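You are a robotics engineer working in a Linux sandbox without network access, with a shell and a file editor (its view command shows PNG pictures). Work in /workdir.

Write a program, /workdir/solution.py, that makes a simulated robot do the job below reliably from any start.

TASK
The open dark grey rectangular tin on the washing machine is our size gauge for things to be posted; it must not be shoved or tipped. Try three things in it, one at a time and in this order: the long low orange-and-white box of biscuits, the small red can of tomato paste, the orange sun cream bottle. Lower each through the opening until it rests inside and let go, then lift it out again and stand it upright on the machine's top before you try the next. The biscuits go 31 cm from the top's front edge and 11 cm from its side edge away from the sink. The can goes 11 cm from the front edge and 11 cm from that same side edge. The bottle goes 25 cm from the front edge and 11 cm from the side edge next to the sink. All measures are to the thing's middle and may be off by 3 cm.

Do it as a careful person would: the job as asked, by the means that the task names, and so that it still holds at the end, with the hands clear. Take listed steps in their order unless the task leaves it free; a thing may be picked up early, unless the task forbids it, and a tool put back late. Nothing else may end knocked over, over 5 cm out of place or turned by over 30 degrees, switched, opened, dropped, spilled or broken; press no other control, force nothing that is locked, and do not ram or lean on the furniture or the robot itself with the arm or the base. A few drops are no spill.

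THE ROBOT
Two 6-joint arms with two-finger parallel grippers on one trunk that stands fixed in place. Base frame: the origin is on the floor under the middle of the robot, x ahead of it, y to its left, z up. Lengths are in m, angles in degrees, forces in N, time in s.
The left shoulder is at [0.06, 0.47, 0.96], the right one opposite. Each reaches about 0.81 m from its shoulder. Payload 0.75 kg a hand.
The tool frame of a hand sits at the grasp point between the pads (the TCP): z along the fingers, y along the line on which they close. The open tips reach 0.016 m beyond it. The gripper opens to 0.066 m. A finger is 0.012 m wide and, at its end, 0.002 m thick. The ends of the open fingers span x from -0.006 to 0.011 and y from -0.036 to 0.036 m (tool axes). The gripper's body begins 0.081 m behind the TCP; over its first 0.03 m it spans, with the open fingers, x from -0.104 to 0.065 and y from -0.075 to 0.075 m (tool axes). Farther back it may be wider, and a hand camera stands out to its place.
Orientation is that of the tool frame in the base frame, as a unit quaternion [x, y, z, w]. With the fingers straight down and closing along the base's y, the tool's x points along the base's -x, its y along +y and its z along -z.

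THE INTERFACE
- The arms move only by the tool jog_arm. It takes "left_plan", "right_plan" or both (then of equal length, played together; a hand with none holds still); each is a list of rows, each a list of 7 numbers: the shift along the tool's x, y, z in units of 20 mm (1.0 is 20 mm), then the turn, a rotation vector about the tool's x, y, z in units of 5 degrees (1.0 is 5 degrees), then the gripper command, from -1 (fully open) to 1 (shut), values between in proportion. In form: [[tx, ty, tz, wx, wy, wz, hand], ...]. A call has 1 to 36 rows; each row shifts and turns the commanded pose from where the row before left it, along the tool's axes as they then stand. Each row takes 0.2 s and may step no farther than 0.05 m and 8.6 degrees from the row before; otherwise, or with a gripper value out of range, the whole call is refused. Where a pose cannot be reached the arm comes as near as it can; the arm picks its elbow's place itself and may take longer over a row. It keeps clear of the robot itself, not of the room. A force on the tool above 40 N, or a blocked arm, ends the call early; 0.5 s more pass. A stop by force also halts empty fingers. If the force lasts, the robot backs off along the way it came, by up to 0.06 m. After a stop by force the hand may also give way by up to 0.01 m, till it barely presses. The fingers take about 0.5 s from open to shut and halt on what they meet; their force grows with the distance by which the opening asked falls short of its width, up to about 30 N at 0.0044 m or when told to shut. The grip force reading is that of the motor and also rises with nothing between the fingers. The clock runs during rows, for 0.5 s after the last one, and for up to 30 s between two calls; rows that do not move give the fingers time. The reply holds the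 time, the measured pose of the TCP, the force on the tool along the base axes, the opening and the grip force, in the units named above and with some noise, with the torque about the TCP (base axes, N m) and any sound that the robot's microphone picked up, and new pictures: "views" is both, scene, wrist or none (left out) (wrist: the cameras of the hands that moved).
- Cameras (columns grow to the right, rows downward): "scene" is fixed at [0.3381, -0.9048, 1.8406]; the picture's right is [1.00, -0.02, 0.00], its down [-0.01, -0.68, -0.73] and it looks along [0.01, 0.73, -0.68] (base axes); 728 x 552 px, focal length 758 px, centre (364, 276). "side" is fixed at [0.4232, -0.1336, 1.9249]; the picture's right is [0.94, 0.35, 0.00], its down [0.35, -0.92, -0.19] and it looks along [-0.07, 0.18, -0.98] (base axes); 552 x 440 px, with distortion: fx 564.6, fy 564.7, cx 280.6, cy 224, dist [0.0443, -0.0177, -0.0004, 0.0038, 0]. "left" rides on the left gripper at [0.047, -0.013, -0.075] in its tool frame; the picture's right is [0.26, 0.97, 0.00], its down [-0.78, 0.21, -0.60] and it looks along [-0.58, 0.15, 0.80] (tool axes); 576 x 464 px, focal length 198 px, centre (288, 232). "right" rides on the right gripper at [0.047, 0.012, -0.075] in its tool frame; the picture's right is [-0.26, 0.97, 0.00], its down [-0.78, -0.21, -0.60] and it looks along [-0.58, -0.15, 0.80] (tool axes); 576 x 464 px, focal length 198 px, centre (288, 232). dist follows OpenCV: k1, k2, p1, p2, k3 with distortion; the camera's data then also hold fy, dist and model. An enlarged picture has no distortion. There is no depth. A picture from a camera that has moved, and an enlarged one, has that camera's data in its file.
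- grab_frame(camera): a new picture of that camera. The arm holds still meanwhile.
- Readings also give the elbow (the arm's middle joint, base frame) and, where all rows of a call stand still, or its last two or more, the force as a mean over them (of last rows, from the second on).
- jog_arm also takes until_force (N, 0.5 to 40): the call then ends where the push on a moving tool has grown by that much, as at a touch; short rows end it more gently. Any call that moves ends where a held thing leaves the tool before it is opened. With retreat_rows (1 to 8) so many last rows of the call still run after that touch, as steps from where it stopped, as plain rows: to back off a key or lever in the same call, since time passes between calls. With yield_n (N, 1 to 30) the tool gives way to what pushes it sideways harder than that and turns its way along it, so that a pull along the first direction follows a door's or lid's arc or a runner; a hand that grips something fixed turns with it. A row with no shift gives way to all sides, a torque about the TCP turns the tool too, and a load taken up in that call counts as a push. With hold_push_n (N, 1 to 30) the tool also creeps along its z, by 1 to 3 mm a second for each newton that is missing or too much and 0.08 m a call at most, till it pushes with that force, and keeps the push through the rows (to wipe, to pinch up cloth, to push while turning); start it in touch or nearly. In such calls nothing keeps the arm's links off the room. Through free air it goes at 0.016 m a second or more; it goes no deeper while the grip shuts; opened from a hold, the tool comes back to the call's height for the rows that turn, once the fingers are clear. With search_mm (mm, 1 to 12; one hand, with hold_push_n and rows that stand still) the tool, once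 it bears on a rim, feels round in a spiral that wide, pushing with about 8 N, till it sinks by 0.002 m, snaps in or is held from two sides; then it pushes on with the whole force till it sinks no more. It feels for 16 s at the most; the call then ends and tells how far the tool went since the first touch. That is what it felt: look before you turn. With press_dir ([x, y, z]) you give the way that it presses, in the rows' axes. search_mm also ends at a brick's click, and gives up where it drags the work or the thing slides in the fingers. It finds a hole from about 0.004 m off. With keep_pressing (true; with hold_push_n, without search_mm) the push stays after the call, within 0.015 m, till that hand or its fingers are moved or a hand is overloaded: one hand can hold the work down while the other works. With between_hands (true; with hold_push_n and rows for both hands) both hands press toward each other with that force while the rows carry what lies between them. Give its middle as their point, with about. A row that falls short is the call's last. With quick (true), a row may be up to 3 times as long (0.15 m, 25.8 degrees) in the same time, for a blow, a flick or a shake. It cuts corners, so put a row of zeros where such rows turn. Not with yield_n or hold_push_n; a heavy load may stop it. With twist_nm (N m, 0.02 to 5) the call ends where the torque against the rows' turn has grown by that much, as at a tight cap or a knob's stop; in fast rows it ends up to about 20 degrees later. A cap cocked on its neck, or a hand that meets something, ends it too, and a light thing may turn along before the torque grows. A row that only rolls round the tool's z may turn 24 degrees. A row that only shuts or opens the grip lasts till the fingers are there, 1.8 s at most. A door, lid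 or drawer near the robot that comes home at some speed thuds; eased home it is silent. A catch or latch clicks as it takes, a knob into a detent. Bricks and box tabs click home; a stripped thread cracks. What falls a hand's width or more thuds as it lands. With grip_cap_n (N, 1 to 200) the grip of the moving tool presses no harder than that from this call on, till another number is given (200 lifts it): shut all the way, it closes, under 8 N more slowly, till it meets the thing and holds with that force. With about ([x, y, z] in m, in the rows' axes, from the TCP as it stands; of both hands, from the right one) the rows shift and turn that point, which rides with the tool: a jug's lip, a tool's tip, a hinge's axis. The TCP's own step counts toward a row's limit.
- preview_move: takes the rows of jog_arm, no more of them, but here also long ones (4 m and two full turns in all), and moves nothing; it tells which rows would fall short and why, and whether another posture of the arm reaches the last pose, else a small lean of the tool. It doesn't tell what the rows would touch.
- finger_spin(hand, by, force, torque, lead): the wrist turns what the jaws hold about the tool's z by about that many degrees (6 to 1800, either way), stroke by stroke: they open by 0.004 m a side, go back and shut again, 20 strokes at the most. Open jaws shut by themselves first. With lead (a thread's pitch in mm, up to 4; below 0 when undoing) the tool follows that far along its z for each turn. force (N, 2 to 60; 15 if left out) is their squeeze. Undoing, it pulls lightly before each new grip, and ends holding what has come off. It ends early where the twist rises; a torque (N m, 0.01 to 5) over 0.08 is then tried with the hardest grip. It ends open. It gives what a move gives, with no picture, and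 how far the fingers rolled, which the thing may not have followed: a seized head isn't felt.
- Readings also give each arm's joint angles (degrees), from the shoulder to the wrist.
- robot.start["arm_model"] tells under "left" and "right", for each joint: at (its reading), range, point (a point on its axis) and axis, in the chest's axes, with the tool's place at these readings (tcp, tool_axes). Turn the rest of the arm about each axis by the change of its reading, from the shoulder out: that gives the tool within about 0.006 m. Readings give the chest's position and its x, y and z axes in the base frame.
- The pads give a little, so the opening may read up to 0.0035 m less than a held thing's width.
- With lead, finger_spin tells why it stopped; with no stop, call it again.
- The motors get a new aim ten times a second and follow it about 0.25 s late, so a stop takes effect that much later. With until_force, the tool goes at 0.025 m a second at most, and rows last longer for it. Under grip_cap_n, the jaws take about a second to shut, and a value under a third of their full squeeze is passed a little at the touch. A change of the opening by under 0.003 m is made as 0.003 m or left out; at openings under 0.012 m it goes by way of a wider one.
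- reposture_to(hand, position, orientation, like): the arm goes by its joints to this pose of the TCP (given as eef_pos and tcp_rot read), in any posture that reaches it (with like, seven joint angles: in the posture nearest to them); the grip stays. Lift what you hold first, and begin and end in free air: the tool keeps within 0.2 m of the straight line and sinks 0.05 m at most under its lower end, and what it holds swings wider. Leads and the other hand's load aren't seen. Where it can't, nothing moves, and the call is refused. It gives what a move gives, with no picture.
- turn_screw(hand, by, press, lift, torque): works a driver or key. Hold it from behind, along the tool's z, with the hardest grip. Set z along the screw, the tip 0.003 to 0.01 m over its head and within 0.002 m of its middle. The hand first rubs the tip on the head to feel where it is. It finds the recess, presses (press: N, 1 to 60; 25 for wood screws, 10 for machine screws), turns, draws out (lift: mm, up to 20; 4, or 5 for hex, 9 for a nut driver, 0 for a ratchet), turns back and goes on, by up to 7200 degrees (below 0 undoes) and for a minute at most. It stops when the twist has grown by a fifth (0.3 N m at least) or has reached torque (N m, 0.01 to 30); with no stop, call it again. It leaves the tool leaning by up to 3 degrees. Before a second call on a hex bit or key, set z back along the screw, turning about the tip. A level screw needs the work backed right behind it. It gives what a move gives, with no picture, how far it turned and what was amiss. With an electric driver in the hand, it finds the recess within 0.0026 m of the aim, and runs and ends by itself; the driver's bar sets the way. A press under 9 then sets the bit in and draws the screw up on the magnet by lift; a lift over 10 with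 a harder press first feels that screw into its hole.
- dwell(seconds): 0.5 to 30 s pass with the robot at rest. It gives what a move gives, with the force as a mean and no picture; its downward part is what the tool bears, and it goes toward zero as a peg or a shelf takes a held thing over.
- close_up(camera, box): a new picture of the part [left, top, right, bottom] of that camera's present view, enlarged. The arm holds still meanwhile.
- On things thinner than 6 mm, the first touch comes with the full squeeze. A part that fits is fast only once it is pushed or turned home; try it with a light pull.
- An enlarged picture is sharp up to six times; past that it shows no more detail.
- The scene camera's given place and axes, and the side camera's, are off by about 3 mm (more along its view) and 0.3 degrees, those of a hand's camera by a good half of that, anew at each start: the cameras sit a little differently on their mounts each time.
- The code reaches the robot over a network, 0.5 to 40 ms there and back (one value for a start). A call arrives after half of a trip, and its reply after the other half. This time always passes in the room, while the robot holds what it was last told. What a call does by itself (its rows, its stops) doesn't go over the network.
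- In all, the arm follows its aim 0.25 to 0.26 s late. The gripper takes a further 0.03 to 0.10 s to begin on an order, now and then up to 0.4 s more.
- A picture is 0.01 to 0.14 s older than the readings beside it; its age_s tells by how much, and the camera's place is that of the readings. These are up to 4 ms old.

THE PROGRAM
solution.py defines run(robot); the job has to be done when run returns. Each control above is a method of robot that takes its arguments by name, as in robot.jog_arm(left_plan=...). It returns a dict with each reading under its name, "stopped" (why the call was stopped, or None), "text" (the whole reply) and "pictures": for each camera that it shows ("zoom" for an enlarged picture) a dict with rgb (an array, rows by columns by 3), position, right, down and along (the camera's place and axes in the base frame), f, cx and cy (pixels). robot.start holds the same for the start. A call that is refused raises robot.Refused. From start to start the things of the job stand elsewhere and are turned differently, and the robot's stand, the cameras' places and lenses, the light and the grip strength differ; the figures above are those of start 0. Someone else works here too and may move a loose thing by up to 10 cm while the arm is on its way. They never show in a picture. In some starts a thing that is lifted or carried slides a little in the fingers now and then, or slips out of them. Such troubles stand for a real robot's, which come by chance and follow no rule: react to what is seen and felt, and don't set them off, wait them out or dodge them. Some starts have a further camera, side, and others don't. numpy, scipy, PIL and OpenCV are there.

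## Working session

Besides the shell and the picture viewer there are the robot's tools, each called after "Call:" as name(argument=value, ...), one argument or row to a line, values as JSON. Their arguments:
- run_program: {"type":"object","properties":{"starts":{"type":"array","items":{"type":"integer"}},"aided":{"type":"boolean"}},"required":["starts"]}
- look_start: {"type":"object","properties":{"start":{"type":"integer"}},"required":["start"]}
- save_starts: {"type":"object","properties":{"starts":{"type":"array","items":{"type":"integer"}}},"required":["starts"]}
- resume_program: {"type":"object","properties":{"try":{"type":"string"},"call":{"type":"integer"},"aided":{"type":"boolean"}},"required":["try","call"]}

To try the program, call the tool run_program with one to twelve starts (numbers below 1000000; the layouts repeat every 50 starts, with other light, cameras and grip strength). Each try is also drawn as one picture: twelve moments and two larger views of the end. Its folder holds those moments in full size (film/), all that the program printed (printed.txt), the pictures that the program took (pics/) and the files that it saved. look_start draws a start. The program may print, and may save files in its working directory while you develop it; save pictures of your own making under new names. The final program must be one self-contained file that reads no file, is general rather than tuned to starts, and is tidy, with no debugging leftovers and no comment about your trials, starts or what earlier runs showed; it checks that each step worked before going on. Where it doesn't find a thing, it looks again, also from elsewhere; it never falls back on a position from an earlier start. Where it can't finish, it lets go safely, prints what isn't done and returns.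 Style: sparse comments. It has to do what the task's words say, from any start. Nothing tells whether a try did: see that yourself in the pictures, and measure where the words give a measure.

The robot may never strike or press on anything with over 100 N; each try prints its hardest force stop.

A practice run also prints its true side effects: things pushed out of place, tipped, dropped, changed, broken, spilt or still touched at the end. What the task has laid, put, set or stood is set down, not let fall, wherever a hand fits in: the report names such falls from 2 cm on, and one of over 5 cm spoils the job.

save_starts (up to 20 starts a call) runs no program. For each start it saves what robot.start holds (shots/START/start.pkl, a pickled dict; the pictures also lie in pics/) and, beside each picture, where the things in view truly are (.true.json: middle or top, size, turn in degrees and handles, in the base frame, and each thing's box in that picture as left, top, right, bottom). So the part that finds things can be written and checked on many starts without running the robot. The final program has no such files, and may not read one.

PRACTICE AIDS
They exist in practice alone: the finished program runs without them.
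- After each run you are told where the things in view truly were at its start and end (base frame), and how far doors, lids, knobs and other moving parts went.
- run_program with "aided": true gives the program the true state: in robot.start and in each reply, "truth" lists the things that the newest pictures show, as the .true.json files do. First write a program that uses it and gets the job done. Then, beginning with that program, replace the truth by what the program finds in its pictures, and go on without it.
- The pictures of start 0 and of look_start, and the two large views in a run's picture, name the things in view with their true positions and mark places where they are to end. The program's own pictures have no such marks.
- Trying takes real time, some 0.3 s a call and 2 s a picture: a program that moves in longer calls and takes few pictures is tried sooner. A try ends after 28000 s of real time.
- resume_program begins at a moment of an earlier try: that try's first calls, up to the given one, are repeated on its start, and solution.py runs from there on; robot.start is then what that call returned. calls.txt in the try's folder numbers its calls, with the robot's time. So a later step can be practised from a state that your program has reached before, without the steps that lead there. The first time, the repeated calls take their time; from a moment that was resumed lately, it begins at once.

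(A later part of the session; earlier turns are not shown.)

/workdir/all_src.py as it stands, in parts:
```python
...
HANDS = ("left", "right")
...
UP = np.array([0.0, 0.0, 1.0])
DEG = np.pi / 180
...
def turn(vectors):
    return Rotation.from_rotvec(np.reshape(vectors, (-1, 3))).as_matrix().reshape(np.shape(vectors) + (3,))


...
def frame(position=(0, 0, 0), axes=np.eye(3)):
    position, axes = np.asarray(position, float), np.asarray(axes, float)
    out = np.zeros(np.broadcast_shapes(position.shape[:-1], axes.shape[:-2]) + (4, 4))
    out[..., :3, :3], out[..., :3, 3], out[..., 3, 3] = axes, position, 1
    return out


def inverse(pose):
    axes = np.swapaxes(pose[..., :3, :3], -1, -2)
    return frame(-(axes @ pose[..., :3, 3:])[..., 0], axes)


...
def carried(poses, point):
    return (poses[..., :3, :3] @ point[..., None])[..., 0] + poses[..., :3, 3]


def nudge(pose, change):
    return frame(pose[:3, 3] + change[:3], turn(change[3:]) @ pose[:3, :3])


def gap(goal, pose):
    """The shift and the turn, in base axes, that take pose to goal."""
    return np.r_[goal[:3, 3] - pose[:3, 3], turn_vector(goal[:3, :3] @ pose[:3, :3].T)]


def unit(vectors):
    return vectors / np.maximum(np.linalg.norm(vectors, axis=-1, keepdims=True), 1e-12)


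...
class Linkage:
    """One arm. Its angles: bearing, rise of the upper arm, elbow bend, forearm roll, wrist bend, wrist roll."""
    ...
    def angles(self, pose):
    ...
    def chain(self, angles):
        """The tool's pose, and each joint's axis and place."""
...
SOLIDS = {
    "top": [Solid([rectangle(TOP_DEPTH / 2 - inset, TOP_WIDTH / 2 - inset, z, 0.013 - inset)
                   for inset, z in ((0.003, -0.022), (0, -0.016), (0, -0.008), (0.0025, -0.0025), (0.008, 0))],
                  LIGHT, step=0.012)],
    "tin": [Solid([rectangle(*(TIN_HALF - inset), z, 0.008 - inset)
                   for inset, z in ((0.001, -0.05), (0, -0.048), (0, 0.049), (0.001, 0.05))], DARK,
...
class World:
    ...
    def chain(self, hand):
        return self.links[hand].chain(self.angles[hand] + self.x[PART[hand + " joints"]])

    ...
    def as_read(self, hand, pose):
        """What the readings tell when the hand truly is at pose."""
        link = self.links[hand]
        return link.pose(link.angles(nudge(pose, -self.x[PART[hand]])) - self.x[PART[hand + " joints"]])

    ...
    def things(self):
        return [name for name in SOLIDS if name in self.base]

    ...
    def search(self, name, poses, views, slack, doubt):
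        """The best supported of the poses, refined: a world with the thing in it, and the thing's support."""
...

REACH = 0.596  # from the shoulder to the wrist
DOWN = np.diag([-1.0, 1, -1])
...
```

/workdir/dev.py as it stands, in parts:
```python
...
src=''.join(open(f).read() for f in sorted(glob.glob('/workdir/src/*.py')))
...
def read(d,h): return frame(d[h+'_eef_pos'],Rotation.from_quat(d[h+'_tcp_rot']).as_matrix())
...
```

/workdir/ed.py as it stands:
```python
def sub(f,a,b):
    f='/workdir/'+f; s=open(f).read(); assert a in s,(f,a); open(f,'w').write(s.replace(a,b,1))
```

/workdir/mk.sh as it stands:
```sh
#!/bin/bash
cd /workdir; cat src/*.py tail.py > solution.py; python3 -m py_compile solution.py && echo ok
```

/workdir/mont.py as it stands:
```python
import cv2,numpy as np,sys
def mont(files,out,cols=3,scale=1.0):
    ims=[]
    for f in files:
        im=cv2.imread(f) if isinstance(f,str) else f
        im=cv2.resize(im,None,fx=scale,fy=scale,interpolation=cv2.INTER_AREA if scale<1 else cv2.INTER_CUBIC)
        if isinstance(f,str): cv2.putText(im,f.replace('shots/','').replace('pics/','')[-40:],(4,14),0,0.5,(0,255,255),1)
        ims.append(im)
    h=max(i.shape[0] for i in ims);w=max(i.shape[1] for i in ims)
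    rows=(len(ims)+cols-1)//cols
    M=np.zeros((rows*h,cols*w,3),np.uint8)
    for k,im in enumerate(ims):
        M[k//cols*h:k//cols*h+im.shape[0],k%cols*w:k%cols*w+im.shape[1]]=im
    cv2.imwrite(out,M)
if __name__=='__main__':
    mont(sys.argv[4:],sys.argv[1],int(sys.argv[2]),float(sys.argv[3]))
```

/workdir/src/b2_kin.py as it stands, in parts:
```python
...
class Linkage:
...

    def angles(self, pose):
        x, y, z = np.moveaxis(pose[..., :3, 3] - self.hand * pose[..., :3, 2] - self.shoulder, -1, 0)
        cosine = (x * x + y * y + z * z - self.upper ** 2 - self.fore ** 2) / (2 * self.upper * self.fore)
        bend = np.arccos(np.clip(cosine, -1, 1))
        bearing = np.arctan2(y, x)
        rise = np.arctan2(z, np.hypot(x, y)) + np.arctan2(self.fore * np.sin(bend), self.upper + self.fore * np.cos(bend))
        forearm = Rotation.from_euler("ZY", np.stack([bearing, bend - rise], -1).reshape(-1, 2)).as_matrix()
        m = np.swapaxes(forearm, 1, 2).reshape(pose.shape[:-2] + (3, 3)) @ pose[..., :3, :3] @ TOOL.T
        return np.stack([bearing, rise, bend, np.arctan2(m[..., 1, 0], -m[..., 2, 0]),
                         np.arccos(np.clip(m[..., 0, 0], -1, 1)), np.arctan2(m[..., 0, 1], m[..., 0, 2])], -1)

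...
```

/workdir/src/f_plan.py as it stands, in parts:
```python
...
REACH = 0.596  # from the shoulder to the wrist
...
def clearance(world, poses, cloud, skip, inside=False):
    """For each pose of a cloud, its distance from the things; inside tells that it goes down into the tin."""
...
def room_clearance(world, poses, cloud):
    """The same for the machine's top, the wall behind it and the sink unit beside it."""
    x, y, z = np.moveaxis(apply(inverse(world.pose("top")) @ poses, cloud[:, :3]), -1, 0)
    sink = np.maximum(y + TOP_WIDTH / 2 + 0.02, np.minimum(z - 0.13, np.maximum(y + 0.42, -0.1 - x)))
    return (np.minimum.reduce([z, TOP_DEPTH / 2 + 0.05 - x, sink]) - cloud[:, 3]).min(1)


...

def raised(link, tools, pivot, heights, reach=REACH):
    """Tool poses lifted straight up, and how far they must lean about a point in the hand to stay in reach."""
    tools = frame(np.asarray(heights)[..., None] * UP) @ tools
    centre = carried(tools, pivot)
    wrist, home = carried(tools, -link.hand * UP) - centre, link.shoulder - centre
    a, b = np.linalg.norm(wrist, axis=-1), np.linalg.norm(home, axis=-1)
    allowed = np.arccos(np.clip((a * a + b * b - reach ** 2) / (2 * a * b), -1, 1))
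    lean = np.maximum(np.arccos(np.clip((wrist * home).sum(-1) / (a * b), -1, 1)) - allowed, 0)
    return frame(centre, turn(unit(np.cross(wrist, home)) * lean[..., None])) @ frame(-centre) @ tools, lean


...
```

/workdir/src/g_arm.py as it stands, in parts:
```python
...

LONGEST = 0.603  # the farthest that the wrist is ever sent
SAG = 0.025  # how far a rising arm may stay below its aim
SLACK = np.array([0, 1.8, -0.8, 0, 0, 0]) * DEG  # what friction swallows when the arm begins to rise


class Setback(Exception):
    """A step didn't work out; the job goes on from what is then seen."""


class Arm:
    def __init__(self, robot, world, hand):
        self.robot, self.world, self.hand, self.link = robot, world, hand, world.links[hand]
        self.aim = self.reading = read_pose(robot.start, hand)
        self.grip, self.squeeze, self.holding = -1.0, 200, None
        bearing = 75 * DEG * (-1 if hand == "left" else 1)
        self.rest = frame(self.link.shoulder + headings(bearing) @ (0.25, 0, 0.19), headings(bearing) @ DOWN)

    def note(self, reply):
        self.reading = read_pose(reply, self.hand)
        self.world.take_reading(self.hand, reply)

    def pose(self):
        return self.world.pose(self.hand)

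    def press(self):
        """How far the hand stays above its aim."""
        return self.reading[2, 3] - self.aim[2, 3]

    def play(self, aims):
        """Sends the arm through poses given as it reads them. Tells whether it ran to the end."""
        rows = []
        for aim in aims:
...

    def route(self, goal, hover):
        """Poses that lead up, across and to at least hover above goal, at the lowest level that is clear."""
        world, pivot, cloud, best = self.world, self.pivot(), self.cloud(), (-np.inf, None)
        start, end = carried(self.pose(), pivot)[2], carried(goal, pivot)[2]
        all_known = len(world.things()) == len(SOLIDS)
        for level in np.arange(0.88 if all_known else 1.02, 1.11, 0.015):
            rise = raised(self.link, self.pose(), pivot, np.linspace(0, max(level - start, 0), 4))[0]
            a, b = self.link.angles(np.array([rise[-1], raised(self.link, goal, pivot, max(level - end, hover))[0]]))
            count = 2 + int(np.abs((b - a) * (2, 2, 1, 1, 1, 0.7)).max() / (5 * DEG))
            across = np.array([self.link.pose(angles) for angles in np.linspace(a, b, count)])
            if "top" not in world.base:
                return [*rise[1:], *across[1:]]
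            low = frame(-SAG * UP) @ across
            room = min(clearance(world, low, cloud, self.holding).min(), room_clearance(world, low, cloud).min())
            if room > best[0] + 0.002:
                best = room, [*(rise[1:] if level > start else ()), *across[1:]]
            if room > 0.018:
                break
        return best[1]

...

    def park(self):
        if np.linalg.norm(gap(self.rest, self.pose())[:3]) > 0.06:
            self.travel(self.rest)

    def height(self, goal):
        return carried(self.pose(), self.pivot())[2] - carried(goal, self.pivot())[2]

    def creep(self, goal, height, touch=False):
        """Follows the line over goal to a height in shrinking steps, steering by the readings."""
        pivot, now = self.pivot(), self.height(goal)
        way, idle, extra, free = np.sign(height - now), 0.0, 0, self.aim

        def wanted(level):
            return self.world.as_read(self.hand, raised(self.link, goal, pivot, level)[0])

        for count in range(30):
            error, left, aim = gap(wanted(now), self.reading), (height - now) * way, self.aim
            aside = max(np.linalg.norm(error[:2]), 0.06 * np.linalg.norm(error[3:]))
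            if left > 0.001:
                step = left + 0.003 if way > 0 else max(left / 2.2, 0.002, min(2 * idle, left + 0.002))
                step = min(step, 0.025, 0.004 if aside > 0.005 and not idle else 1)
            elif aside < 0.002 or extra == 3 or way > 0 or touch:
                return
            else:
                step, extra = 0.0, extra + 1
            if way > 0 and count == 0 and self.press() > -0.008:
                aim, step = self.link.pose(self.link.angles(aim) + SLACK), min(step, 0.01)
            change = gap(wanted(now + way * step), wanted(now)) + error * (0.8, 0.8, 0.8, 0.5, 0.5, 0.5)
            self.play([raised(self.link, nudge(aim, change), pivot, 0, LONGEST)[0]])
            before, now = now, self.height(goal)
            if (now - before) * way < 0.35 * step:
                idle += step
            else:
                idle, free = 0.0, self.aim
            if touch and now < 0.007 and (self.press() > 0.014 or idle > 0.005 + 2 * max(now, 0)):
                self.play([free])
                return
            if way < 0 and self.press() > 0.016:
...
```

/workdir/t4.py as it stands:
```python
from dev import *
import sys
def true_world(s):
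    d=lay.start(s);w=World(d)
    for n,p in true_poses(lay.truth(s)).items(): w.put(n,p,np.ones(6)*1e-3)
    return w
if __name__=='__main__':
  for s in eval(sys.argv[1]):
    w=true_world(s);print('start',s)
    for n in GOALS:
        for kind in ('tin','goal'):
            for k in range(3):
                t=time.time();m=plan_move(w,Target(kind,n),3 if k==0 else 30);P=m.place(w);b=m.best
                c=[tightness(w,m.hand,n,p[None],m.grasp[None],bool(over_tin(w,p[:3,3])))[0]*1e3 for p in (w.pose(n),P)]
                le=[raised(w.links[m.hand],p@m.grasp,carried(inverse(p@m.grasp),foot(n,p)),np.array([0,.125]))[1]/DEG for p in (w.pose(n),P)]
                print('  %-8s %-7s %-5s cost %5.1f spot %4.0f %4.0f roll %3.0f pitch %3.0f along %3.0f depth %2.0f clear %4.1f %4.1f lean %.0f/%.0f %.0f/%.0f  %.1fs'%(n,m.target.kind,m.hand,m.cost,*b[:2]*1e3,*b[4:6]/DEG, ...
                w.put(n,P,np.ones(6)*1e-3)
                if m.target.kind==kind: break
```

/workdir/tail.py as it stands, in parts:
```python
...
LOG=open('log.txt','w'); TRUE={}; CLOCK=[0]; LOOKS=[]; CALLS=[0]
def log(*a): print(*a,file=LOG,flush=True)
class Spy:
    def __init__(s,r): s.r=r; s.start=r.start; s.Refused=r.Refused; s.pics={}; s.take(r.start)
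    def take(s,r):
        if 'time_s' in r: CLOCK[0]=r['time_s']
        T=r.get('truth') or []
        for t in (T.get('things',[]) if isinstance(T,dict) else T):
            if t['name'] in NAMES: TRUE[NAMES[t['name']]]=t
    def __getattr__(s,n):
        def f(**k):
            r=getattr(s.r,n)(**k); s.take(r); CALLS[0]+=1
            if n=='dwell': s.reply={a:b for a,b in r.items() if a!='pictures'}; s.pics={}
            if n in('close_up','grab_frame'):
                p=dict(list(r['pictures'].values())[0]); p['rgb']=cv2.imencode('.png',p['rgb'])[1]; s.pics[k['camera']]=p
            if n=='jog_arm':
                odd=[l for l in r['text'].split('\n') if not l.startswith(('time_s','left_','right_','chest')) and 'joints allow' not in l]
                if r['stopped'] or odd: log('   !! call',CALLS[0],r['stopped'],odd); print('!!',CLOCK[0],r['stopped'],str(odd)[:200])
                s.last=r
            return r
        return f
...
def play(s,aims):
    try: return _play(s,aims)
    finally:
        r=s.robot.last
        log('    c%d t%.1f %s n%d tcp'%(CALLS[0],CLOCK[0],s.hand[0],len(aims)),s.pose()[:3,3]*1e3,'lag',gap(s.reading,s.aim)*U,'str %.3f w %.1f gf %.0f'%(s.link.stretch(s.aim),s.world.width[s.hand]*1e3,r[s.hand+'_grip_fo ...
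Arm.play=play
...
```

```bash
cd /workdir; export OMP_NUM_THREADS=1 OPENBLAS_NUM_THREADS=1; cat > t7.py <<'E'
import sys,re,dev
from dev import *
R=float(sys.argv[2])
exec(src.replace('REACH = 0.596','REACH = %g'%R),globals())
exec(open('t4.py').read().split('import sys\n')[1])
E
(python3 t7.py "[19,15,25,35,36,33]" 0.57 > o1.txt &  python3 t7.py "[19,15,25,35,36,33]" 0.596 > o2.txt; wait); cut -c1-125 o1.txt; echo; cut -c1-125 o2.txt
```

```text
start 19
  biscuits halfway left  cost   2.6 spot -144  -40 roll   1 pitch  12 along   1 depth 22 clear 37.6 30.1 lean 0/0 0/6  3.1s
  biscuits tin     right cost  26.6 spot    6   -3 roll   3 pitch  28 along  24 depth  9 clear 25.0  3.3 lean 0/0 1/9  1.3s
  biscuits halfway right cost  27.7 spot -144   27 roll   3 pitch  27 along  28 depth 10 clear  3.4 20.0 lean 1/8 0/2  3.1s
  biscuits goal    left  cost   0.9 spot   -0    1 roll   0 pitch  13 along  -2 depth 22 clear 37.7 37.7 lean 0/0 0/3  0.9s
  can      tin     right cost  35.0 spot   45   -2 roll   3 pitch  24 along   0 depth 11 clear 29.6  0.6 lean 0/1 1/9  2.8s
  can      halfway right cost  34.0 spot -146   -1 roll   2 pitch  24 along   0 depth 12 clear  0.1 45.5 lean 1/9 0/0  3.6s
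  can      goal    left  cost   0.5 spot    0    0 roll   0 pitch   6 along   0 depth 23 clear 40.5 40.5 lean 0/0 0/0  1.0s
  bottle   tin     right cost   4.7 spot   14   -7 roll  -1 pitch  36 along   0 depth 54 clear 22.5 20.6 lean 0/0 0/6  1.2s
  bottle   goal    right cost   4.1 spot   -0   -1 roll  -0 pitch  36 along   0 depth 52 clear 21.3 24.1 lean 0/5 0/0  1.2s
start 15
  biscuits tin     left  cost  39.3 spot   -8   -9 roll -10 pitch  24 along -21 depth 16 clear 40.1  1.5 lean 0/0 2/10  2.9s
  biscuits goal    left  cost  36.5 spot   -0   -0 roll -10 pitch  27 along -18 depth 12 clear  2.1 40.2 lean 2/10 0/0  2.6s
  can      halfway right cost   4.1 spot -186  -85 roll  -2 pitch   0 along   0 depth 23 clear 14.0 40.5 lean 0/5 0/3  2.9s
  can      tin     left  cost   8.2 spot   -9   10 roll   3 pitch  16 along   0 depth 15 clear 45.9 10.0 lean 0/0 0/9  1.3s
  can      goal    left  cost   7.8 spot    0   -0 roll   2 pitch  16 along   0 depth 16 clear  9.6 45.4 lean 1/9 0/0  1.3s
  bottle   tin     right cost   6.2 spot  -22    3 roll  -0 pitch  38 along   0 depth 50 clear 26.1 19.6 lean 0/0 0/7  1.2s
  bottle   goal    right cost   4.9 spot   -0    1 roll  -0 pitch  38 along   0 depth 52 clear 18.5 24.6 lean 0/7 0/0  1.3s
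start 25
  biscuits halfway left  cost   5.3 spot -144 -147 roll   2 pitch  21 along  -2 depth 20 clear 31.4 20.2 lean 0/0 0/5  2.9s
  biscuits tin     right cost  23.4 spot   -6    2 roll   2 pitch  29 along   3 depth  8 clear 14.8  3.3 lean 0/0 0/8  1.4s
  biscuits halfway right cost  24.6 spot -144 -108 roll   2 pitch  27 along  10 depth 10 clear  3.4 15.8 lean 0/8 0/0  2.9s
  biscuits goal    left  cost   8.7 spot   -0    1 roll   6 pitch   8 along   3 depth 17 clear  9.8 45.4 lean 0/9 0/3  1.0s
  can      halfway right cost   1.9 spot -186  -38 roll   0 pitch  14 along   0 depth 22 clear 27.9 40.5 lean 0/0 0/2  2.9s
  can      tin     left  cost   9.7 spot  -10    9 roll   3 pitch  17 along   0 depth 15 clear 45.7  8.5 lean 0/0 0/9  1.3s
  can      goal    left  cost   8.7 spot   -0   -1 roll   1 pitch  18 along   0 depth 13 clear  9.9 48.4 lean 0/9 0/0  1.3s
  bottle   tin     right cost   5.1 spot   -6    5 roll  -1 pitch  35 along   0 depth 55 clear 21.5 18.6 lean 0/0 0/5  1.2s
  bottle   goal    right cost   4.0 spot    0   -0 roll  -0 pitch  36 along   0 depth 51 clear 20.4 24.4 lean 0/5 0/0  1.2s
start 35
  biscuits halfway left  cost   6.5 spot -144   54 roll  -0 pitch  -8 along  -0 depth 22 clear 45.8 22.4 lean 0/1 0/0  2.7s
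  biscuits tin     right cost  23.2 spot   -3    4 roll  -5 pitch  22 along  -4 depth 12 clear  9.4  3.5 lean 0/8 0/2  1.3s
  biscuits halfway right cost  22.5 spot -144   63 roll  -4 pitch  21 along -12 depth  8 clear  5.3 11.4 lean 0/1 1/9  2.9s
  biscuits goal    left  cost   3.1 spot   -1    0 roll  -0 pitch  14 along   0 depth 22 clear 12.3 36.7 lean 0/0 0/3  0.9s
  can      tin     right cost  16.9 spot   12   -4 roll   7 pitch  19 along   0 depth 14 clear 10.7  8.7 lean 1/9 0/2  2.7s
  can      halfway right cost   5.5 spot -186   28 roll  -1 pitch  10 along   0 depth 22 clear 11.1 20.1 lean 0/4 0/8  2.9s
  can      goal    left  cost   0.6 spot   -0    0 roll  -0 pitch  -0 along   0 depth 23 clear 32.0 41.0 lean 0/0 0/0  1.0s
  bottle   tin     right cost   2.7 spot    1   -0 roll   0 pitch  20 along   0 depth 52 clear 22.2 22.2 lean 0/0 0/0  1.1s
  bottle   goal    right cost   2.8 spot    0   -2 roll   0 pitch  20 along   0 depth 52 clear 22.0 22.0 lean 0/0 0/0  1.1s
start 36
  biscuits tin     right cost  23.3 spot    8    1 roll  -1 pitch  28 along  18 depth  9 clear 29.3  3.6 lean 1/8 0/3  3.4s
  biscuits goal    left  cost  35.6 spot   -2    1 roll  -6 pitch  26 along   7 depth 11 clear  0.8 38.8 lean 2/10 0/0  3.0s
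  can      halfway right cost   2.9 spot -186  -27 roll  -1 pitch  21 along   0 depth 21 clear 23.8 32.0 lean 0/0 0/0  3.4s
  can      tin     left  cost   4.8 spot    4   -9 roll  -0 pitch  11 along   0 depth 21 clear 26.6 12.2 lean 0/1 0/9  1.3s
  can      goal    left  cost   4.2 spot   -0    2 roll   1 pitch  11 along   0 depth 20 clear 12.7 42.4 lean 0/9 0/0  1.2s
  bottle   tin     right cost   4.1 spot   11   -6 roll  -0 pitch  32 along   0 depth 53 clear 21.3 20.4 lean 0/0 0/4  1.2s
  bottle   goal    right cost   3.6 spot    0    0 roll  -1 pitch  32 along   0 depth 54 clear 20.3 20.8 lean 0/4 0/0  1.2s
start 33
  biscuits tin     left  cost  24.7 spot    8    5 roll  -5 pitch  26 along -19 depth 14 clear 40.5  2.4 lean 0/0 0/8  2.9s
  biscuits goal    left  cost  24.7 spot   -1    2 roll  -5 pitch  28 along -17 depth  9 clear  3.1 42.2 lean 0/8 0/0  2.2s
  can      tin     right cost  16.2 spot   13    8 roll  -1 pitch  20 along   0 depth 14 clear 15.6  6.2 lean 0/0 2/10  2.6s
  can      halfway right cost  14.8 spot -186   -2 roll  -2 pitch  21 along   0 depth 12 clear  6.8 23.8 lean 1/9 0/4  2.7s
  can      goal    left  cost   0.8 spot    0    0 roll  -0 pitch   9 along   0 depth 23 clear 31.3 40.3 lean 0/1 0/0  0.9s
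  bottle   tin     right cost   4.1 spot    5    5 roll  -1 pitch  32 along   0 depth 52 clear 21.6 22.6 lean 0/0 0/4  1.1s
  bottle   goal    right cost   3.5 spot    1   -0 roll  -0 pitch  35 along   0 depth 53 clear 22.8 22.9 lean 0/3 0/0  1.2s

start 19
  biscuits halfway left  cost   1.9 spot -144  -46 roll   2 pitch   8 along  -1 depth 22 clear 41.9 34.1 lean 0/0 0/3  3.2s
  biscuits tin     right cost  19.1 spot    7   -3 roll   3 pitch  25 along   7 depth 12 clear 39.2  3.3 lean 0/0 0/8  1.3s
  biscuits halfway right cost  20.4 spot -144   28 roll   3 pitch  25 along   6 depth 12 clear  3.3 20.5 lean 0/8 0/2  2.7s
  biscuits goal    left  cost   0.6 spot   -0    1 roll  -0 pitch   9 along  -2 depth 22 clear 42.4 42.7 lean 0/0 0/1  0.8s
  can      tin     right cost  24.4 spot    5   12 roll  -7 pitch  21 along   0 depth 12 clear 15.4  3.5 lean 0/0 1/9  2.7s
  can      halfway right cost  21.1 spot -186   59 roll  -7 pitch  21 along   0 depth 11 clear  5.0 47.4 lean 1/9 0/0  2.9s
  can      goal    left  cost   0.4 spot   -0    0 roll   0 pitch   0 along   0 depth 22 clear 41.5 41.5 lean 0/0 0/0  0.9s
  bottle   tin     right cost   3.9 spot    7   -4 roll  -1 pitch  32 along   0 depth 52 clear 22.1 22.1 lean 0/0 0/4  1.2s
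  bottle   goal    right cost   3.8 spot   -0   -0 roll  -0 pitch  33 along   0 depth 52 clear 21.1 22.4 lean 0/4 0/0  1.2s
start 15
  biscuits tin     left  cost  20.5 spot   -4   -5 roll  -6 pitch  22 along  -6 depth 11 clear 42.2  4.2 lean 0/0 1/9  2.7s
  biscuits goal    left  cost  20.0 spot   -1    2 roll  -6 pitch  22 along  -5 depth 11 clear  4.2 41.2 lean 1/9 0/0  2.5s
  can      halfway right cost   3.4 spot -186  -53 roll  -3 pitch   3 along   0 depth 22 clear 15.5 39.6 lean 0/1 0/1  2.7s
  can      tin     left  cost   4.0 spot   -9    6 roll   2 pitch  10 along   0 depth 20 clear 42.4 14.1 lean 0/0 0/9  1.3s
  can      goal    left  cost   3.9 spot    1    1 roll  -0 pitch  11 along   0 depth 20 clear 13.6 42.6 lean 0/9 0/0  1.2s
  bottle   tin     right cost   5.3 spot  -12    6 roll   0 pitch  36 along   0 depth 56 clear 20.7 17.8 lean 0/0 0/5  1.2s
  bottle   goal    right cost   4.3 spot    0    0 roll  -0 pitch  36 along   0 depth 52 clear 20.1 24.0 lean 0/5 0/0  1.2s
start 25
  biscuits tin     left  cost  24.5 spot   -6   -7 roll  -8 pitch  18 along -16 depth 10 clear 48.3  4.8 lean 0/0 1/9  3.2s
  biscuits goal    left  cost  24.0 spot    1    1 roll  -8 pitch  19 along  -7 depth 10 clear  4.8 45.6 lean 2/10 0/0  2.4s
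  can      halfway right cost   1.8 spot -186  -38 roll   0 pitch  11 along   0 depth 23 clear 25.6 40.2 lean 0/0 0/0  3.5s
  can      tin     left  cost   4.2 spot   -9    8 roll  -0 pitch  11 along   0 depth 19 clear 43.4 13.3 lean 0/0 0/8  1.3s
  can      goal    left  cost   3.8 spot    0    1 roll   0 pitch  11 along   0 depth 19 clear 13.8 43.5 lean 0/8 0/0  1.2s
  bottle   tin     left  cost   4.1 spot   -1   -1 roll  -0 pitch  35 along   0 depth 54 clear 22.3 22.3 lean 0/6 0/0  1.2s
  bottle   goal    right cost   4.0 spot    1   -0 roll   0 pitch  33 along   0 depth 52 clear 20.0 23.0 lean 0/4 0/0  1.3s
start 35
  biscuits tin     left  cost  22.2 spot    3    6 roll  -6 pitch  23 along  -8 depth 16 clear 37.4  2.4 lean 0/0 1/8  2.8s
  biscuits goal    left  cost  20.0 spot    1   -1 roll  -6 pitch  23 along -10 depth  9 clear  4.6 43.7 lean 0/8 0/0  2.4s
  can      tin     right cost   8.3 spot   10   -8 roll   4 pitch  13 along   0 depth 17 clear 12.3 13.7 lean 0/9 0/0  1.2s
  can      goal    left  cost   7.4 spot    1    1 roll   2 pitch  15 along   0 depth 18 clear  8.6 43.4 lean 0/9 0/0  1.2s
  bottle   tin     right cost   2.6 spot    4    2 roll  -0 pitch  10 along   0 depth 49 clear 23.0 23.0 lean 0/0 0/2  1.2s
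  bottle   goal    right cost   2.8 spot   -0   -1 roll  -0 pitch  10 along   0 depth 51 clear 21.3 21.0 lean 0/1 0/1  1.1s
start 36
  biscuits tin     left  cost  14.6 spot    6    5 roll  -4 pitch  10 along   2 depth 14 clear 40.3  5.3 lean 0/0 1/9  3.6s
  biscuits goal    left  cost  14.2 spot   -0    0 roll  -4 pitch   9 along  -3 depth 14 clear  5.3 49.2 lean 0/9 0/0  2.6s
  can      tin     left  cost   6.9 spot   -1   -2 roll  -2 pitch  15 along   0 depth 17 clear 22.0 10.6 lean 0/8 0/2  1.3s
  can      goal    left  cost   2.5 spot    0   -0 roll   0 pitch   7 along   0 depth 21 clear 17.7 41.7 lean 0/8 0/0  1.3s
  bottle   tin     right cost   3.7 spot    7   -3 roll  -0 pitch  25 along   0 depth 52 clear 21.5 21.5 lean 0/0 0/5  1.3s
  bottle   goal    right cost   3.4 spot    0   -0 roll  -0 pitch  26 along   0 depth 50 clear 22.6 22.8 lean 0/4 0/0  1.3s
start 33
  biscuits tin     left  cost  18.3 spot    6    3 roll  -3 pitch  22 along  -6 depth 14 clear 39.0  3.3 lean 0/0 0/8  3.1s
  biscuits goal    left  cost  18.0 spot    1    0 roll  -3 pitch  21 along  -9 depth 14 clear  3.4 41.4 lean 0/8 0/0  2.3s
  can      tin     right cost   9.5 spot    9   -3 roll   1 pitch  18 along   0 depth 16 clear 23.2  8.3 lean 0/0 0/8  1.2s
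  can      halfway right cost   9.6 spot -186    1 roll  -0 pitch  18 along   0 depth 14 clear 10.1 31.3 lean 0/8 0/5  2.9s
  can      goal    left  cost   0.7 spot    0    0 roll  -0 pitch   4 along   0 depth 23 clear 31.3 40.6 lean 0/0 0/0  0.9s
  bottle   tin     right cost   3.8 spot    3    5 roll  -0 pitch  27 along   0 depth 52 clear 21.0 21.1 lean 0/0 0/3  1.1s
  bottle   goal    right cost   3.3 spot    0   -0 roll   0 pitch  27 along   0 depth 50 clear 22.6 22.6 lean 0/2 0/0  1.1s
```

```bash
cd /workdir; export OMP_NUM_THREADS=1 OPENBLAS_NUM_THREADS=1; cat > e5.py <<'E'
from dev import *
import sys
from scipy.optimize import least_squares
np.set_printoptions(precision=2,suppress=True,linewidth=220)
for d in ('009_start15','009_start7','009_start0'):
  st,L=pickle.load(open(f'runs/{d}/exp4.pkl','rb'))
  for hand in HANDS:
   for tag in ('in1','out1'):
    k=Linkage(st['arm_model'][hand],st['chest']);D=[]
    for l in L:
        if l['hand']==hand and l['tag']==tag and not l['stopped']:
            a=k.angles(l['P']);tool,j=k.chain(a);D.append((tool,j,np.array(l['F']),np.array(l['T'])))
    out=''
    for mode in ('tcp','wrist'):
        def pred(p):
            o=[]
            for tool,j,F,T in D:
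                pt=tool[:3,3] if mode=='tcp' else j[4,1]
                J=np.cross(j[:,0],pt-j[:,1]).T[:,[1,2,4]]
                o.append(np.linalg.solve(J@J.T+p[3]**2*np.eye(3)+1e-9*np.eye(3),J@p[:3])-F)
            return np.ravel(o)
        r=least_squares(pred,[1,1,0,.05]);out+=' %s %s rms %.2f'%(mode,r.x,np.sqrt(np.mean(r.fun**2)))
    print(d,hand,tag,out,'T',D[0][3],D[-1][3])
E
python3 e5.py
```

```text
009_start15 left in1  tcp [  65620.83  189894.86 -430870.53      35.95] rms 0.65 wrist [-4.14 -2.23  2.83 -0.05] rms 0.51 T [0.24 0.21 0.07] [ 0.15  0.26 -0.04]
009_start15 left out1  tcp [-2.83  7.6   4.57  0.01] rms 1.90 wrist [ 2.2   2.6  -0.62  0.05] rms 0.78 T [-0.11 -0.31 -0.02] [-0.12 -0.22  0.04]
009_start15 right in1  tcp [ 120518.28  336449.   -733230.5       45.26] rms 0.80 wrist [-3.93 -2.34  0.   -0.05] rms 0.59 T [-0.25  0.34  0.04] [-0.35  0.26  0.01]
009_start15 right out1  tcp [ -90215.65 -231005.97  515330.32     -41.23] rms 0.63 wrist [2.08 2.91 0.   0.05] rms 0.65 T [ 0.22 -0.3  -0.02] [ 0.33 -0.2   0.04]
009_start7 left in1  tcp [  76335.55  211514.19 -459614.85     -36.26] rms 0.79 wrist [-4.03 -2.2   0.    0.05] rms 0.74 T [0.22 0.23 0.02] [ 0.29  0.19 -0.02]
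009_start7 left out1  tcp [-5.09  2.84 10.56  0.06] rms 0.93 wrist [2.19 2.69 1.37 0.05] rms 0.69 T [-0.18 -0.25  0.03] [-0.15 -0.25  0.05]
009_start7 right in1  tcp [  75830.81  204474.88 -442414.08     -35.76] rms 0.66 wrist [-3.59 -2.46 -0.17  0.05] rms 0.54 T [-0.4   0.22 -0.03] [-0.38  0.32  0.  ]
009_start7 right out1  tcp [-184616.93 -461880.23 1000913.07      57.02] rms 0.61 wrist [1.84 2.94 0.7  0.05] rms 0.43 T [ 0.22 -0.3  -0.04] [ 0.22 -0.35 -0.02]
009_start0 left in1  tcp [  97423.89  271540.05 -586076.92     -42.34] rms 0.59 wrist [-3.88 -1.96  0.04  0.05] rms 0.57 T [0.27 0.24 0.02] [ 0.17  0.31 -0.04]
009_start0 left out1  tcp [-102441.65 -260548.76  562191.67      44.44] rms 0.79 wrist [2.05 2.5  0.   0.05] rms 0.77 T [-0.13 -0.22  0.04] [-0.11 -0.28  0.05]
009_start0 right in1  tcp [ 151971.39  421268.64 -908969.92     -50.95] rms 0.70 wrist [-4.   -2.2  -2.83  0.05] rms 0.66 T [-0.26  0.21 -0.02] [-0.24  0.24  0.02]
009_start0 right out1  tcp [-104982.32 -270153.15  600758.32     -45.15] rms 0.65 wrist [2.13 2.76 0.   0.05] rms 0.70 T [ 0.2  -0.25 -0.04] [ 0.2  -0.26 -0.1 ]
```

```bash
cd /workdir; cat ed.py; python3 - <<'E'
from ed import sub
sub('src/b2_kin.py','''    def angles(self, pose):''','''    def span(self, bend):
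        return np.sqrt(self.upper ** 2 + self.fore ** 2 + 2 * self.upper * self.fore * np.cos(bend))

    def angles(self, pose):''')
sub('src/f_plan.py','''def raised(link, tools, pivot, heights, reach=REACH):
    """Tool poses lifted straight up, and how far they must lean about a point in the hand to stay in reach."""
    tools = frame(np.asarray(heights)[..., None] * UP) @ tools
    centre = carried(tools, pivot)''','''def leaned(link, tools, pivot, reach, least=0.0):
    """Tool poses leaned about a point in the hand to bring the wrist to a reach, and the angles of their lean."""
    centre = carried(tools, pivot)''')
sub('src/f_plan.py','''    lean = np.maximum(np.arccos(np.clip((wrist * home).sum(-1) / (a * b), -1, 1)) - allowed, 0)
    return frame(centre, turn(unit(np.cross(wrist, home)) * lean[..., None])) @ frame(-centre) @ tools, lean
''','''    lean = np.maximum(np.arccos(np.clip((wrist * home).sum(-1) / (a * b), -1, 1)) - allowed, least)
    return frame(centre, turn(unit(np.cross(wrist, home)) * lean[..., None])) @ frame(-centre) @ tools, lean


def raised(link, tools, pivot, heights):
    """Tool poses lifted straight up, leaning where they must to stay in reach."""
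    return leaned(link, frame(np.asarray(heights)[..., None] * UP) @ tools, pivot, REACH)
''')
s=open('src/g_arm.py').read()
a=s.index('LONGEST ='); b=s.index('class Setback')
s=s[:a]+'''SAG = 0.025  # how far a rising arm may stay below its aim
SLACK = np.array([0, 1.5, 0.7, 0, 0, 0]) * DEG  # how far an aim moves before the joint follows it
STRIDE = np.array([2.2, 2, 4, 5, 5, 7]) * DEG
LEAST_BEND = 12 * DEG
# With the elbow bent less than this, the friction of shoulder and elbow reads as up to 40 N, and stops the arm,
# whenever the upper arm rises as the elbow bends, or sinks as it straightens.
STIFF_BEND = 41 * DEG


def stairs(start, end):
    """Angles from start to end in which shoulder and elbow take turns, the waiting one eased off."""
    way, shoulder = np.sign(end - start), np.arange(6) == 1
    first, ease = shoulder == (way[1] > 0), SLACK * way[[0, 2, 1, 3, 4, 5]]
    levels = np.linspace(start, end, 2 + int(abs(end[2] - start[2]) / (7 * DEG)))
    return [start] + [np.where(first, moving, waiting) for a, b in zip(levels, levels[1:])
                      for moving, waiting in ((a, a - ease), (b + ease, a - ease), (b, a - ease), (b, b))]


def swing(link, start, end):
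    """Poses from start to end that run straight in the joints' angles, but for stairs where the arm is stiff."""
    a, b = link.angles(np.array([start, end]))
    corners = [a, b]
    if min(a[2], b[2]) < STIFF_BEND:
        border = a + (b - a) * (STIFF_BEND - a[2]) / (b[2] - a[2] or 1)
        corners[1:1] = stairs(*(angles if angles[2] < STIFF_BEND else border for angles in corners))
    return np.array([link.pose(angles) for a, b in zip(corners, corners[1:])
                     for angles in np.linspace(a, b, 1 + int(np.ceil(np.abs((b - a) / STRIDE).max())))[1:]] + [end])


'''+s[b:]
a=s.index('    def route(self'); b=s.index('    def park(self')
s=s[:a]+'''    def wound(self, way):
        """The aim with the joints' slack taken up for going up (1) or down (-1)."""
        share = np.clip((self.press() + (0.016 if way > 0 else 0.003)) / 0.02, *sorted((0, 1.2 * way)))
        return self.link.pose(self.link.angles(self.aim) + share * SLACK * (1, 1, -1, 1, 1, 1))

    def eased(self, before, aim):
        """The aim, leaned where the arm is stiff so that shoulder and elbow both go up or both go down."""
        old, new = self.link.angles(np.array([before, aim]))
        if min(old[2], new[2]) > STIFF_BEND:
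            return aim
        rise, bend = (new - old)[1:3]
        bend = old[2] + np.clip(bend, *sorted((0, bend - 2 * rise)))
        return leaned(self.link, aim, self.pivot(), self.link.span(max(bend, LEAST_BEND)), -np.pi)[0]

    def route(self, goal, hover):
        """Aims that lead up, across and to at least hover above goal, at the lowest level that is clear."""
        world, link, pivot, cloud, best = self.world, self.link, self.pivot(), self.cloud(), (-np.inf, None)
        truly, wound = inverse(self.reading) @ self.pose(), self.wound(1)
        start, end = carried(wound @ truly, pivot)[2], carried(goal, pivot)[2]
        for level in np.arange(0.88 if len(world.things()) == len(SOLIDS) else 1.02, 1.11, 0.015):
            rise = raised(link, wound, pivot, np.linspace(0, max(level - start, 0), 2 + int(abs(level - start) / 0.025)))[0]
            rise = list(itertools.accumulate([wound, *rise[1:]] if level > start else [wound], self.eased))
            across = swing(link, rise[-1], world.as_read(self.hand, raised(link, goal, pivot, max(level - end, hover))[0]))
            if "top" not in world.base:
                return [*rise, *across]
            low = frame(-SAG * UP) @ across @ truly
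            room = min(clearance(world, low, cloud, self.holding).min(), room_clearance(world, low, cloud).min())
            if room > best[0] + 0.002:
                best = room, [*rise, *across]
            if room > 0.018:
                break
        return best[1]

    def travel(self, goal, hover=0.0):
        if not any(self.play(self.route(goal, hover)) for _ in range(5)):
            raise Setback(f"the {self.hand} arm was stopped on its way")

'''+s[b:]
s=s.replace('''        way, idle, extra, free = np.sign(height - now), 0.0, 0, self.aim
''','''        way, idle, extra, free, steady = np.sign(height - now), 0.0, 0, self.aim, False
''')
s=s.replace('''        for count in range(30):
            error, left, aim = gap(wanted(now), self.reading), (height - now) * way, self.aim
''','''        for _ in range(30):
            error, left = gap(wanted(now), self.reading), (height - now) * way
''')
s=s.replace('''            if way > 0 and count == 0 and self.press() > -0.008:
                aim, step = self.link.pose(self.link.angles(aim) + SLACK), min(step, 0.01)
''','''            aim = self.aim if steady or not step else self.wound(way)
            step = min(step, 0.01) if abs(aim[2, 3] - self.aim[2, 3]) > 0.008 else step
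''')
s=s.replace('''            self.play([raised(self.link, nudge(aim, change), pivot, 0, LONGEST)[0]])
''','''            steady = self.play([self.eased(aim, nudge(aim, change))])
''')
open('src/g_arm.py','w').write(s)
t=open('tail.py').read()
t=t.replace('''not l.startswith(('time_s','left_','right_','chest'))''','''not l.startswith(('time_s','left_','right_','chest','stops so far','stopped'))''').replace("; print('!!',CLOCK[0],r['stopped'],str(odd)[:200])","")
t=t.replace("""'F',r[s.hand+'_wrist_force'])""","""'F %.0f'%np.linalg.norm(r[s.hand+'_wrist_force']),'q',r[s.hand+'_joint angles'][1],r[s.hand+'_joint angles'][3],r[s.hand+'_joint angles'][5])""")
open('tail.py','w').write(t)
E
./mk.sh; python3 -c "
import pickle;st=pickle.load(open('shots/0/start.pkl','rb'));print(st['arm_model']['left']['range'])"; sed -n 95,175p src/g_arm.py
```

```text
def sub(f,a,b):
    f='/workdir/'+f; s=open(f).read(); assert a in s,(f,a); open(f,'w').write(s.replace(a,b,1))
ok
[[-175.0, 175.0], [-104.0, 70.0], [0.0, 0.0], [2.0, 178.0], [-175.0, 175.0], [-105.0, 126.0], [-175.0, 175.0]]
            points.append(padded(apply(in_hand, thing_cloud(self.holding)[:, :3]), 0))
        return np.concatenate(points)

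    def pivot(self):
        if not self.holding:
            return PAD
        return carried(inverse(self.pose()) @ self.world.pose(self.holding), -HALF[self.holding] * UP)

    def wound(self, way):
        """The aim with the joints' slack taken up for going up (1) or down (-1)."""
        share = np.clip((self.press() + (0.016 if way > 0 else 0.003)) / 0.02, *sorted((0, 1.2 * way)))
        return self.link.pose(self.link.angles(self.aim) + share * SLACK * (1, 1, -1, 1, 1, 1))

    def eased(self, before, aim):
        """The aim, leaned where the arm is stiff so that shoulder and elbow both go up or both go down."""
        old, new = self.link.angles(np.array([before, aim]))
        if min(old[2], new[2]) > STIFF_BEND:
            return aim
        rise, bend = (new - old)[1:3]
        bend = old[2] + np.clip(bend, *sorted((0, bend - 2 * rise)))
        return leaned(self.link, aim, self.pivot(), self.link.span(max(bend, LEAST_BEND)), -np.pi)[0]

    def route(self, goal, hover):
        """Aims that lead up, across and to at least hover above goal, at the lowest level that is clear."""
        world, link, pivot, cloud, best = self.world, self.link, self.pivot(), self.cloud(), (-np.inf, None)
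        truly, wound = inverse(self.reading) @ self.pose(), self.wound(1)
        start, end = carried(wound @ truly, pivot)[2], carried(goal, pivot)[2]
        for level in np.arange(0.88 if len(world.things()) == len(SOLIDS) else 1.02, 1.11, 0.015):
            rise = raised(link, wound, pivot, np.linspace(0, max(level - start, 0), 2 + int(abs(level - start) / 0.025)))[0]
            rise = list(itertools.accumulate([wound, *rise[1:]] if level > start else [wound], self.eased))
            across = swing(link, rise[-1], world.as_read(self.hand, raised(link, goal, pivot, max(level - end, hover))[0]))
            if "top" not in world.base:
                return [*rise, *across]
            low = frame(-SAG * UP) @ across @ truly
            room = min(clearance(world, low, cloud, self.holding).min(), room_clearance(world, low, cloud).min())
            if room > best[0] + 0.002:
                best = room, [*rise, *across]
            if room > 0.018:
                break
        return best[1]

    def travel(self, goal, hover=0.0):
        if not any(self.play(self.route(goal, hover)) for _ in range(5)):
            raise Setback(f"the {self.hand} arm was stopped on its way")

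    def park(self):
        if np.linalg.norm(gap(self.rest, self.pose())[:3]) > 0.06:
            self.travel(self.rest)

    def height(self, goal):
        return carried(self.pose(), self.pivot())[2] - carried(goal, self.pivot())[2]

    def creep(self, goal, height, touch=False):
        """Follows the line over goal to a height in shrinking steps, steering by the readings."""
        pivot, now = self.pivot(), self.height(goal)
        way, idle, extra, free, steady = np.sign(height - now), 0.0, 0, self.aim, False

        def wanted(level):
            return self.world.as_read(self.hand, raised(self.link, goal, pivot, level)[0])

        for _ in range(30):
            error, left = gap(wanted(now), self.reading), (height - now) * way
            aside = max(np.linalg.norm(error[:2]), 0.06 * np.linalg.norm(error[3:]))
            if left > 0.001:
                step = left + 0.003 if way > 0 else max(left / 2.2, 0.002, min(2 * idle, left + 0.002))
                step = min(step, 0.025, 0.004 if aside > 0.005 and not idle else 1)
            elif aside < 0.002 or extra == 3 or way > 0 or touch:
                return
            else:
                step, extra = 0.0, extra + 1
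            aim = self.aim if steady or not step else self.wound(way)
            step = min(step, 0.01) if abs(aim[2, 3] - self.aim[2, 3]) > 0.008 else step
            change = gap(wanted(now + way * step), wanted(now)) + error * (0.8, 0.8, 0.8, 0.5, 0.5, 0.5)
            steady = self.play([self.eased(aim, nudge(aim, change))])
            before, now = now, self.height(goal)
            if (now - before) * way < 0.35 * step:
                idle += step
            else:
                idle, free = 0.0, self.aim
            if touch and now < 0.007 and (self.press() > 0.014 or idle > 0.005 + 2 * max(now, 0)):
                self.play([free])
```

```bash
cd /workdir; python3 - <<'E'
from ed import sub
sub('src/g_arm.py','''        pivot, now = self.pivot(), self.height(goal)
''','''        pivot, now = frame(self.pivot()), self.height(goal)
''')
sub('src/g_arm.py','''raised(self.link, goal, pivot, level)[0])

''','''raised(self.link, goal, pivot[:3, 3], level)[0]) @ pivot

''')
sub('src/g_arm.py','gap(wanted(now), self.reading), (height','gap(wanted(now), self.reading @ pivot), (height')
sub('src/g_arm.py','self.eased(aim, nudge(aim, change))','self.eased(aim, nudge(aim @ pivot, change) @ inverse(pivot))')
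E
./mk.sh; cat > summ.py <<'E'
import sys,re,glob
for pat in sys.argv[1:]:
  for d in sorted(glob.glob(f'runs/{pat}*')):
    L=open(d+'/log.txt').read().split('\n');print('==',d)
    F=[int(m.group(1)) for l in L for m in [re.search(r' F (\d+) q',l)] if m]
    T=[eval(l.split('true tin')[1].strip().replace('] ','],')) for l in L if 'true tin' in l]
    out=[];last=T[0] if T else None;k=0
    for l in L:
        if l.startswith('LOOK'): k=int(l.split()[1])
        if l.startswith('PLAN'): out.append(l[5:])
        if '!!' in l: out.append(l.strip()[:110])
        if l.startswith('SAY'): out.append(l)
        if 'true tin' in l:
            t=eval(l.split('true tin')[1].strip().replace('] ','],'))
            if max(abs(a-b) for a,b in zip(t[0],last[0]))>.0015 or abs((t[1]-last[1]+90)%180-90)>1.1: out.append(f'   tin moved by look {k}: {t}');last=t
    print('\n'.join(out));print('  F>=35:',sum(f>=35 for f in F),'max',max(F),'of',len(F),'tin',T[0] if T else '',T[-1] if T else '')
E
python3 - <<'E'
t=open('/workdir/tail.py').read()
t=t.replace("class Spy:","_print=print\ndef print(*a,**k):\n    _print(*a,**k)\n    if 'file' not in k: _print('SAY c%d'%CALLS[0],*a,file=LOG,flush=True)\nclass Spy:")
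open('/workdir/tail.py','w').write(t)
E
./mk.sh
```

```text
ok
ok
```

Call:
run_program(
  starts=[7,15],
  aided=true,
)

```text
start 7: the program ran to its end; ended at 537 s after 616 calls; force stops 7, the hardest at 40 N; side effects: none; picture: runs/010_start7/film.png
truly, at the start (base frame, m): box of biscuits middle [0.421, 0.337, 0.857], turned -90.0 degrees; dark box top [0.532, 0.115, 0.824], turned 19.0 degrees; washer top top [0.504, 0.125, 0.82], turned -180.0 degrees; tin middle [0.609, -0.113, 0.855], turned 74.0 degrees; sun cream bottle middle [0.301, -0.143, 0.895], turned -49.0 degrees; biscuit tin middle [0.532, 0.115, 0.87], turned 19.0 degrees; washing machine programme dial middle [0.248, 0.11, 0.724], turned to 0.0 degrees (shut 0.0, open 315.0); washing machine soap drawer middle [0.323, 0.302, 0.714], slid to 0.0 (shut 0.0, open 0.15); washing machine no-spin key middle [0.258, -0.043, 0.695], slid to -0.0 (shut 0.0, open 0.003); washing machine start key middle [0.258, -0.079, 0.695], slid to -0.0 (shut 0.0, open 0.003); washing machine cold wash key middle [0.258, -0.007, 0.695], slid to -0.0 (shut 0.0, open 0.003); washing machine power key middle [0.258, -0.115, 0.695], slid to -0.0 (shut 0.0, open 0.003); drinking water tap lever middle [0.535, -0.37, 0.926], turned to 0.0 degrees (shut 0.0, open 80.0)
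truly, at the end (base frame, m): box of biscuits middle [0.574, 0.305, 0.857], turned -21.0 degrees; dark box top [0.532, 0.115, 0.824], turned 19.0 degrees; washer top top [0.504, 0.125, 0.82], turned -180.0 degrees; tin middle [0.377, 0.306, 0.855], turned -135.0 degrees; sun cream bottle middle [0.515, -0.051, 0.895], turned -37.0 degrees
truly, parts that move: washing machine programme dial turns from 0 (shut) to 315 (open) degrees: 0 at the start, 0 to 0 on the way, 0 at the end; washing machine soap drawer slides from 0 (shut) to 150 (open) mm: 0 at the start, 0 to 0 on the way, 0 at the end; washing machine no-spin key slides from 0 (shut) to 3 (open) mm: -0 at the start, -0 to -0 on the way, -0 at the end; washing machine start key slides from 0 (shut) to 3 (open) mm: -0 at the start, -0 to -0 on the way, -0 at the end; washing machine cold wash key slides from 0 (shut) to 3 (open) mm: -0 at the start, -0 to -0 on the way, -0 at the end; washing machine power key slides from 0 (shut) to 3 (open) mm: -0 at the start, -0 to -0 on the way, -0 at the end; drinking water tap lever turns from 0 (shut) to 80 (open) degrees: 0 at the start, 0 to 0 on the way, 0 at the end; washer water valve turns from 0 (shut) to 90 (open) degrees: 90 at the start, 90 to 90 on the way, 90 at the end
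Done: ['biscuits', 'can', 'bottle']

start 15: the program ran to its end; ended at 558 s after 639 calls; force stops 19, the hardest at 40 N; side effects: none; picture: runs/010_start15/film.png
truly, at the start (base frame, m): box of biscuits middle [0.474, 0.309, 0.857], turned -90.0 degrees; dark box top [0.526, 0.05, 0.824], turned 26.0 degrees; washer top top [0.504, 0.074, 0.82], turned 180.0 degrees; tin middle [0.506, -0.174, 0.855], turned -14.0 degrees; sun cream bottle middle [0.39, -0.174, 0.895], turned -92.0 degrees; biscuit tin middle [0.526, 0.05, 0.87], turned 26.0 degrees; washing machine soap drawer middle [0.323, 0.252, 0.714], slid to 0.0 (shut 0.0, open 0.15); washing machine programme dial middle [0.248, 0.059, 0.724], turned to 0.0 degrees (shut 0.0, open 315.0); washing machine cold wash key middle [0.258, -0.058, 0.695], slid to -0.0 (shut 0.0, open 0.003)
truly, at the end (base frame, m): box of biscuits middle [0.576, 0.257, 0.857], turned -24.0 degrees; dark box top [0.524, 0.052, 0.824], turned 25.0 degrees; washer top top [0.504, 0.074, 0.82], turned 180.0 degrees; tin middle [0.375, 0.254, 0.855], turned 148.0 degrees; sun cream bottle middle [0.515, -0.1, 0.895], turned -20.0 degrees
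truly, parts that move: washing machine soap drawer slides from 0 (shut) to 150 (open) mm: 0 at the start, 0 to 0 on the way, 0 at the end; washing machine programme dial turns from 0 (shut) to 315 (open) degrees: 0 at the start, 0 to 0 on the way, 0 at the end; washing machine cold wash key slides from 0 (shut) to 3 (open) mm: -0 at the start, -0 to -0 on the way, -0 at the end; drinking water tap lever turns from 0 (shut) to 80 (open) degrees: 0 at the start, 0 to 0 on the way, 0 at the end; washer water valve turns from 0 (shut) to 90 (open) degrees: 90 at the start, 90 to 90 on the way, 90 at the end
Setback with the can: things stand otherwise than planned for
Done: ['biscuits', 'can', 'bottle']
```

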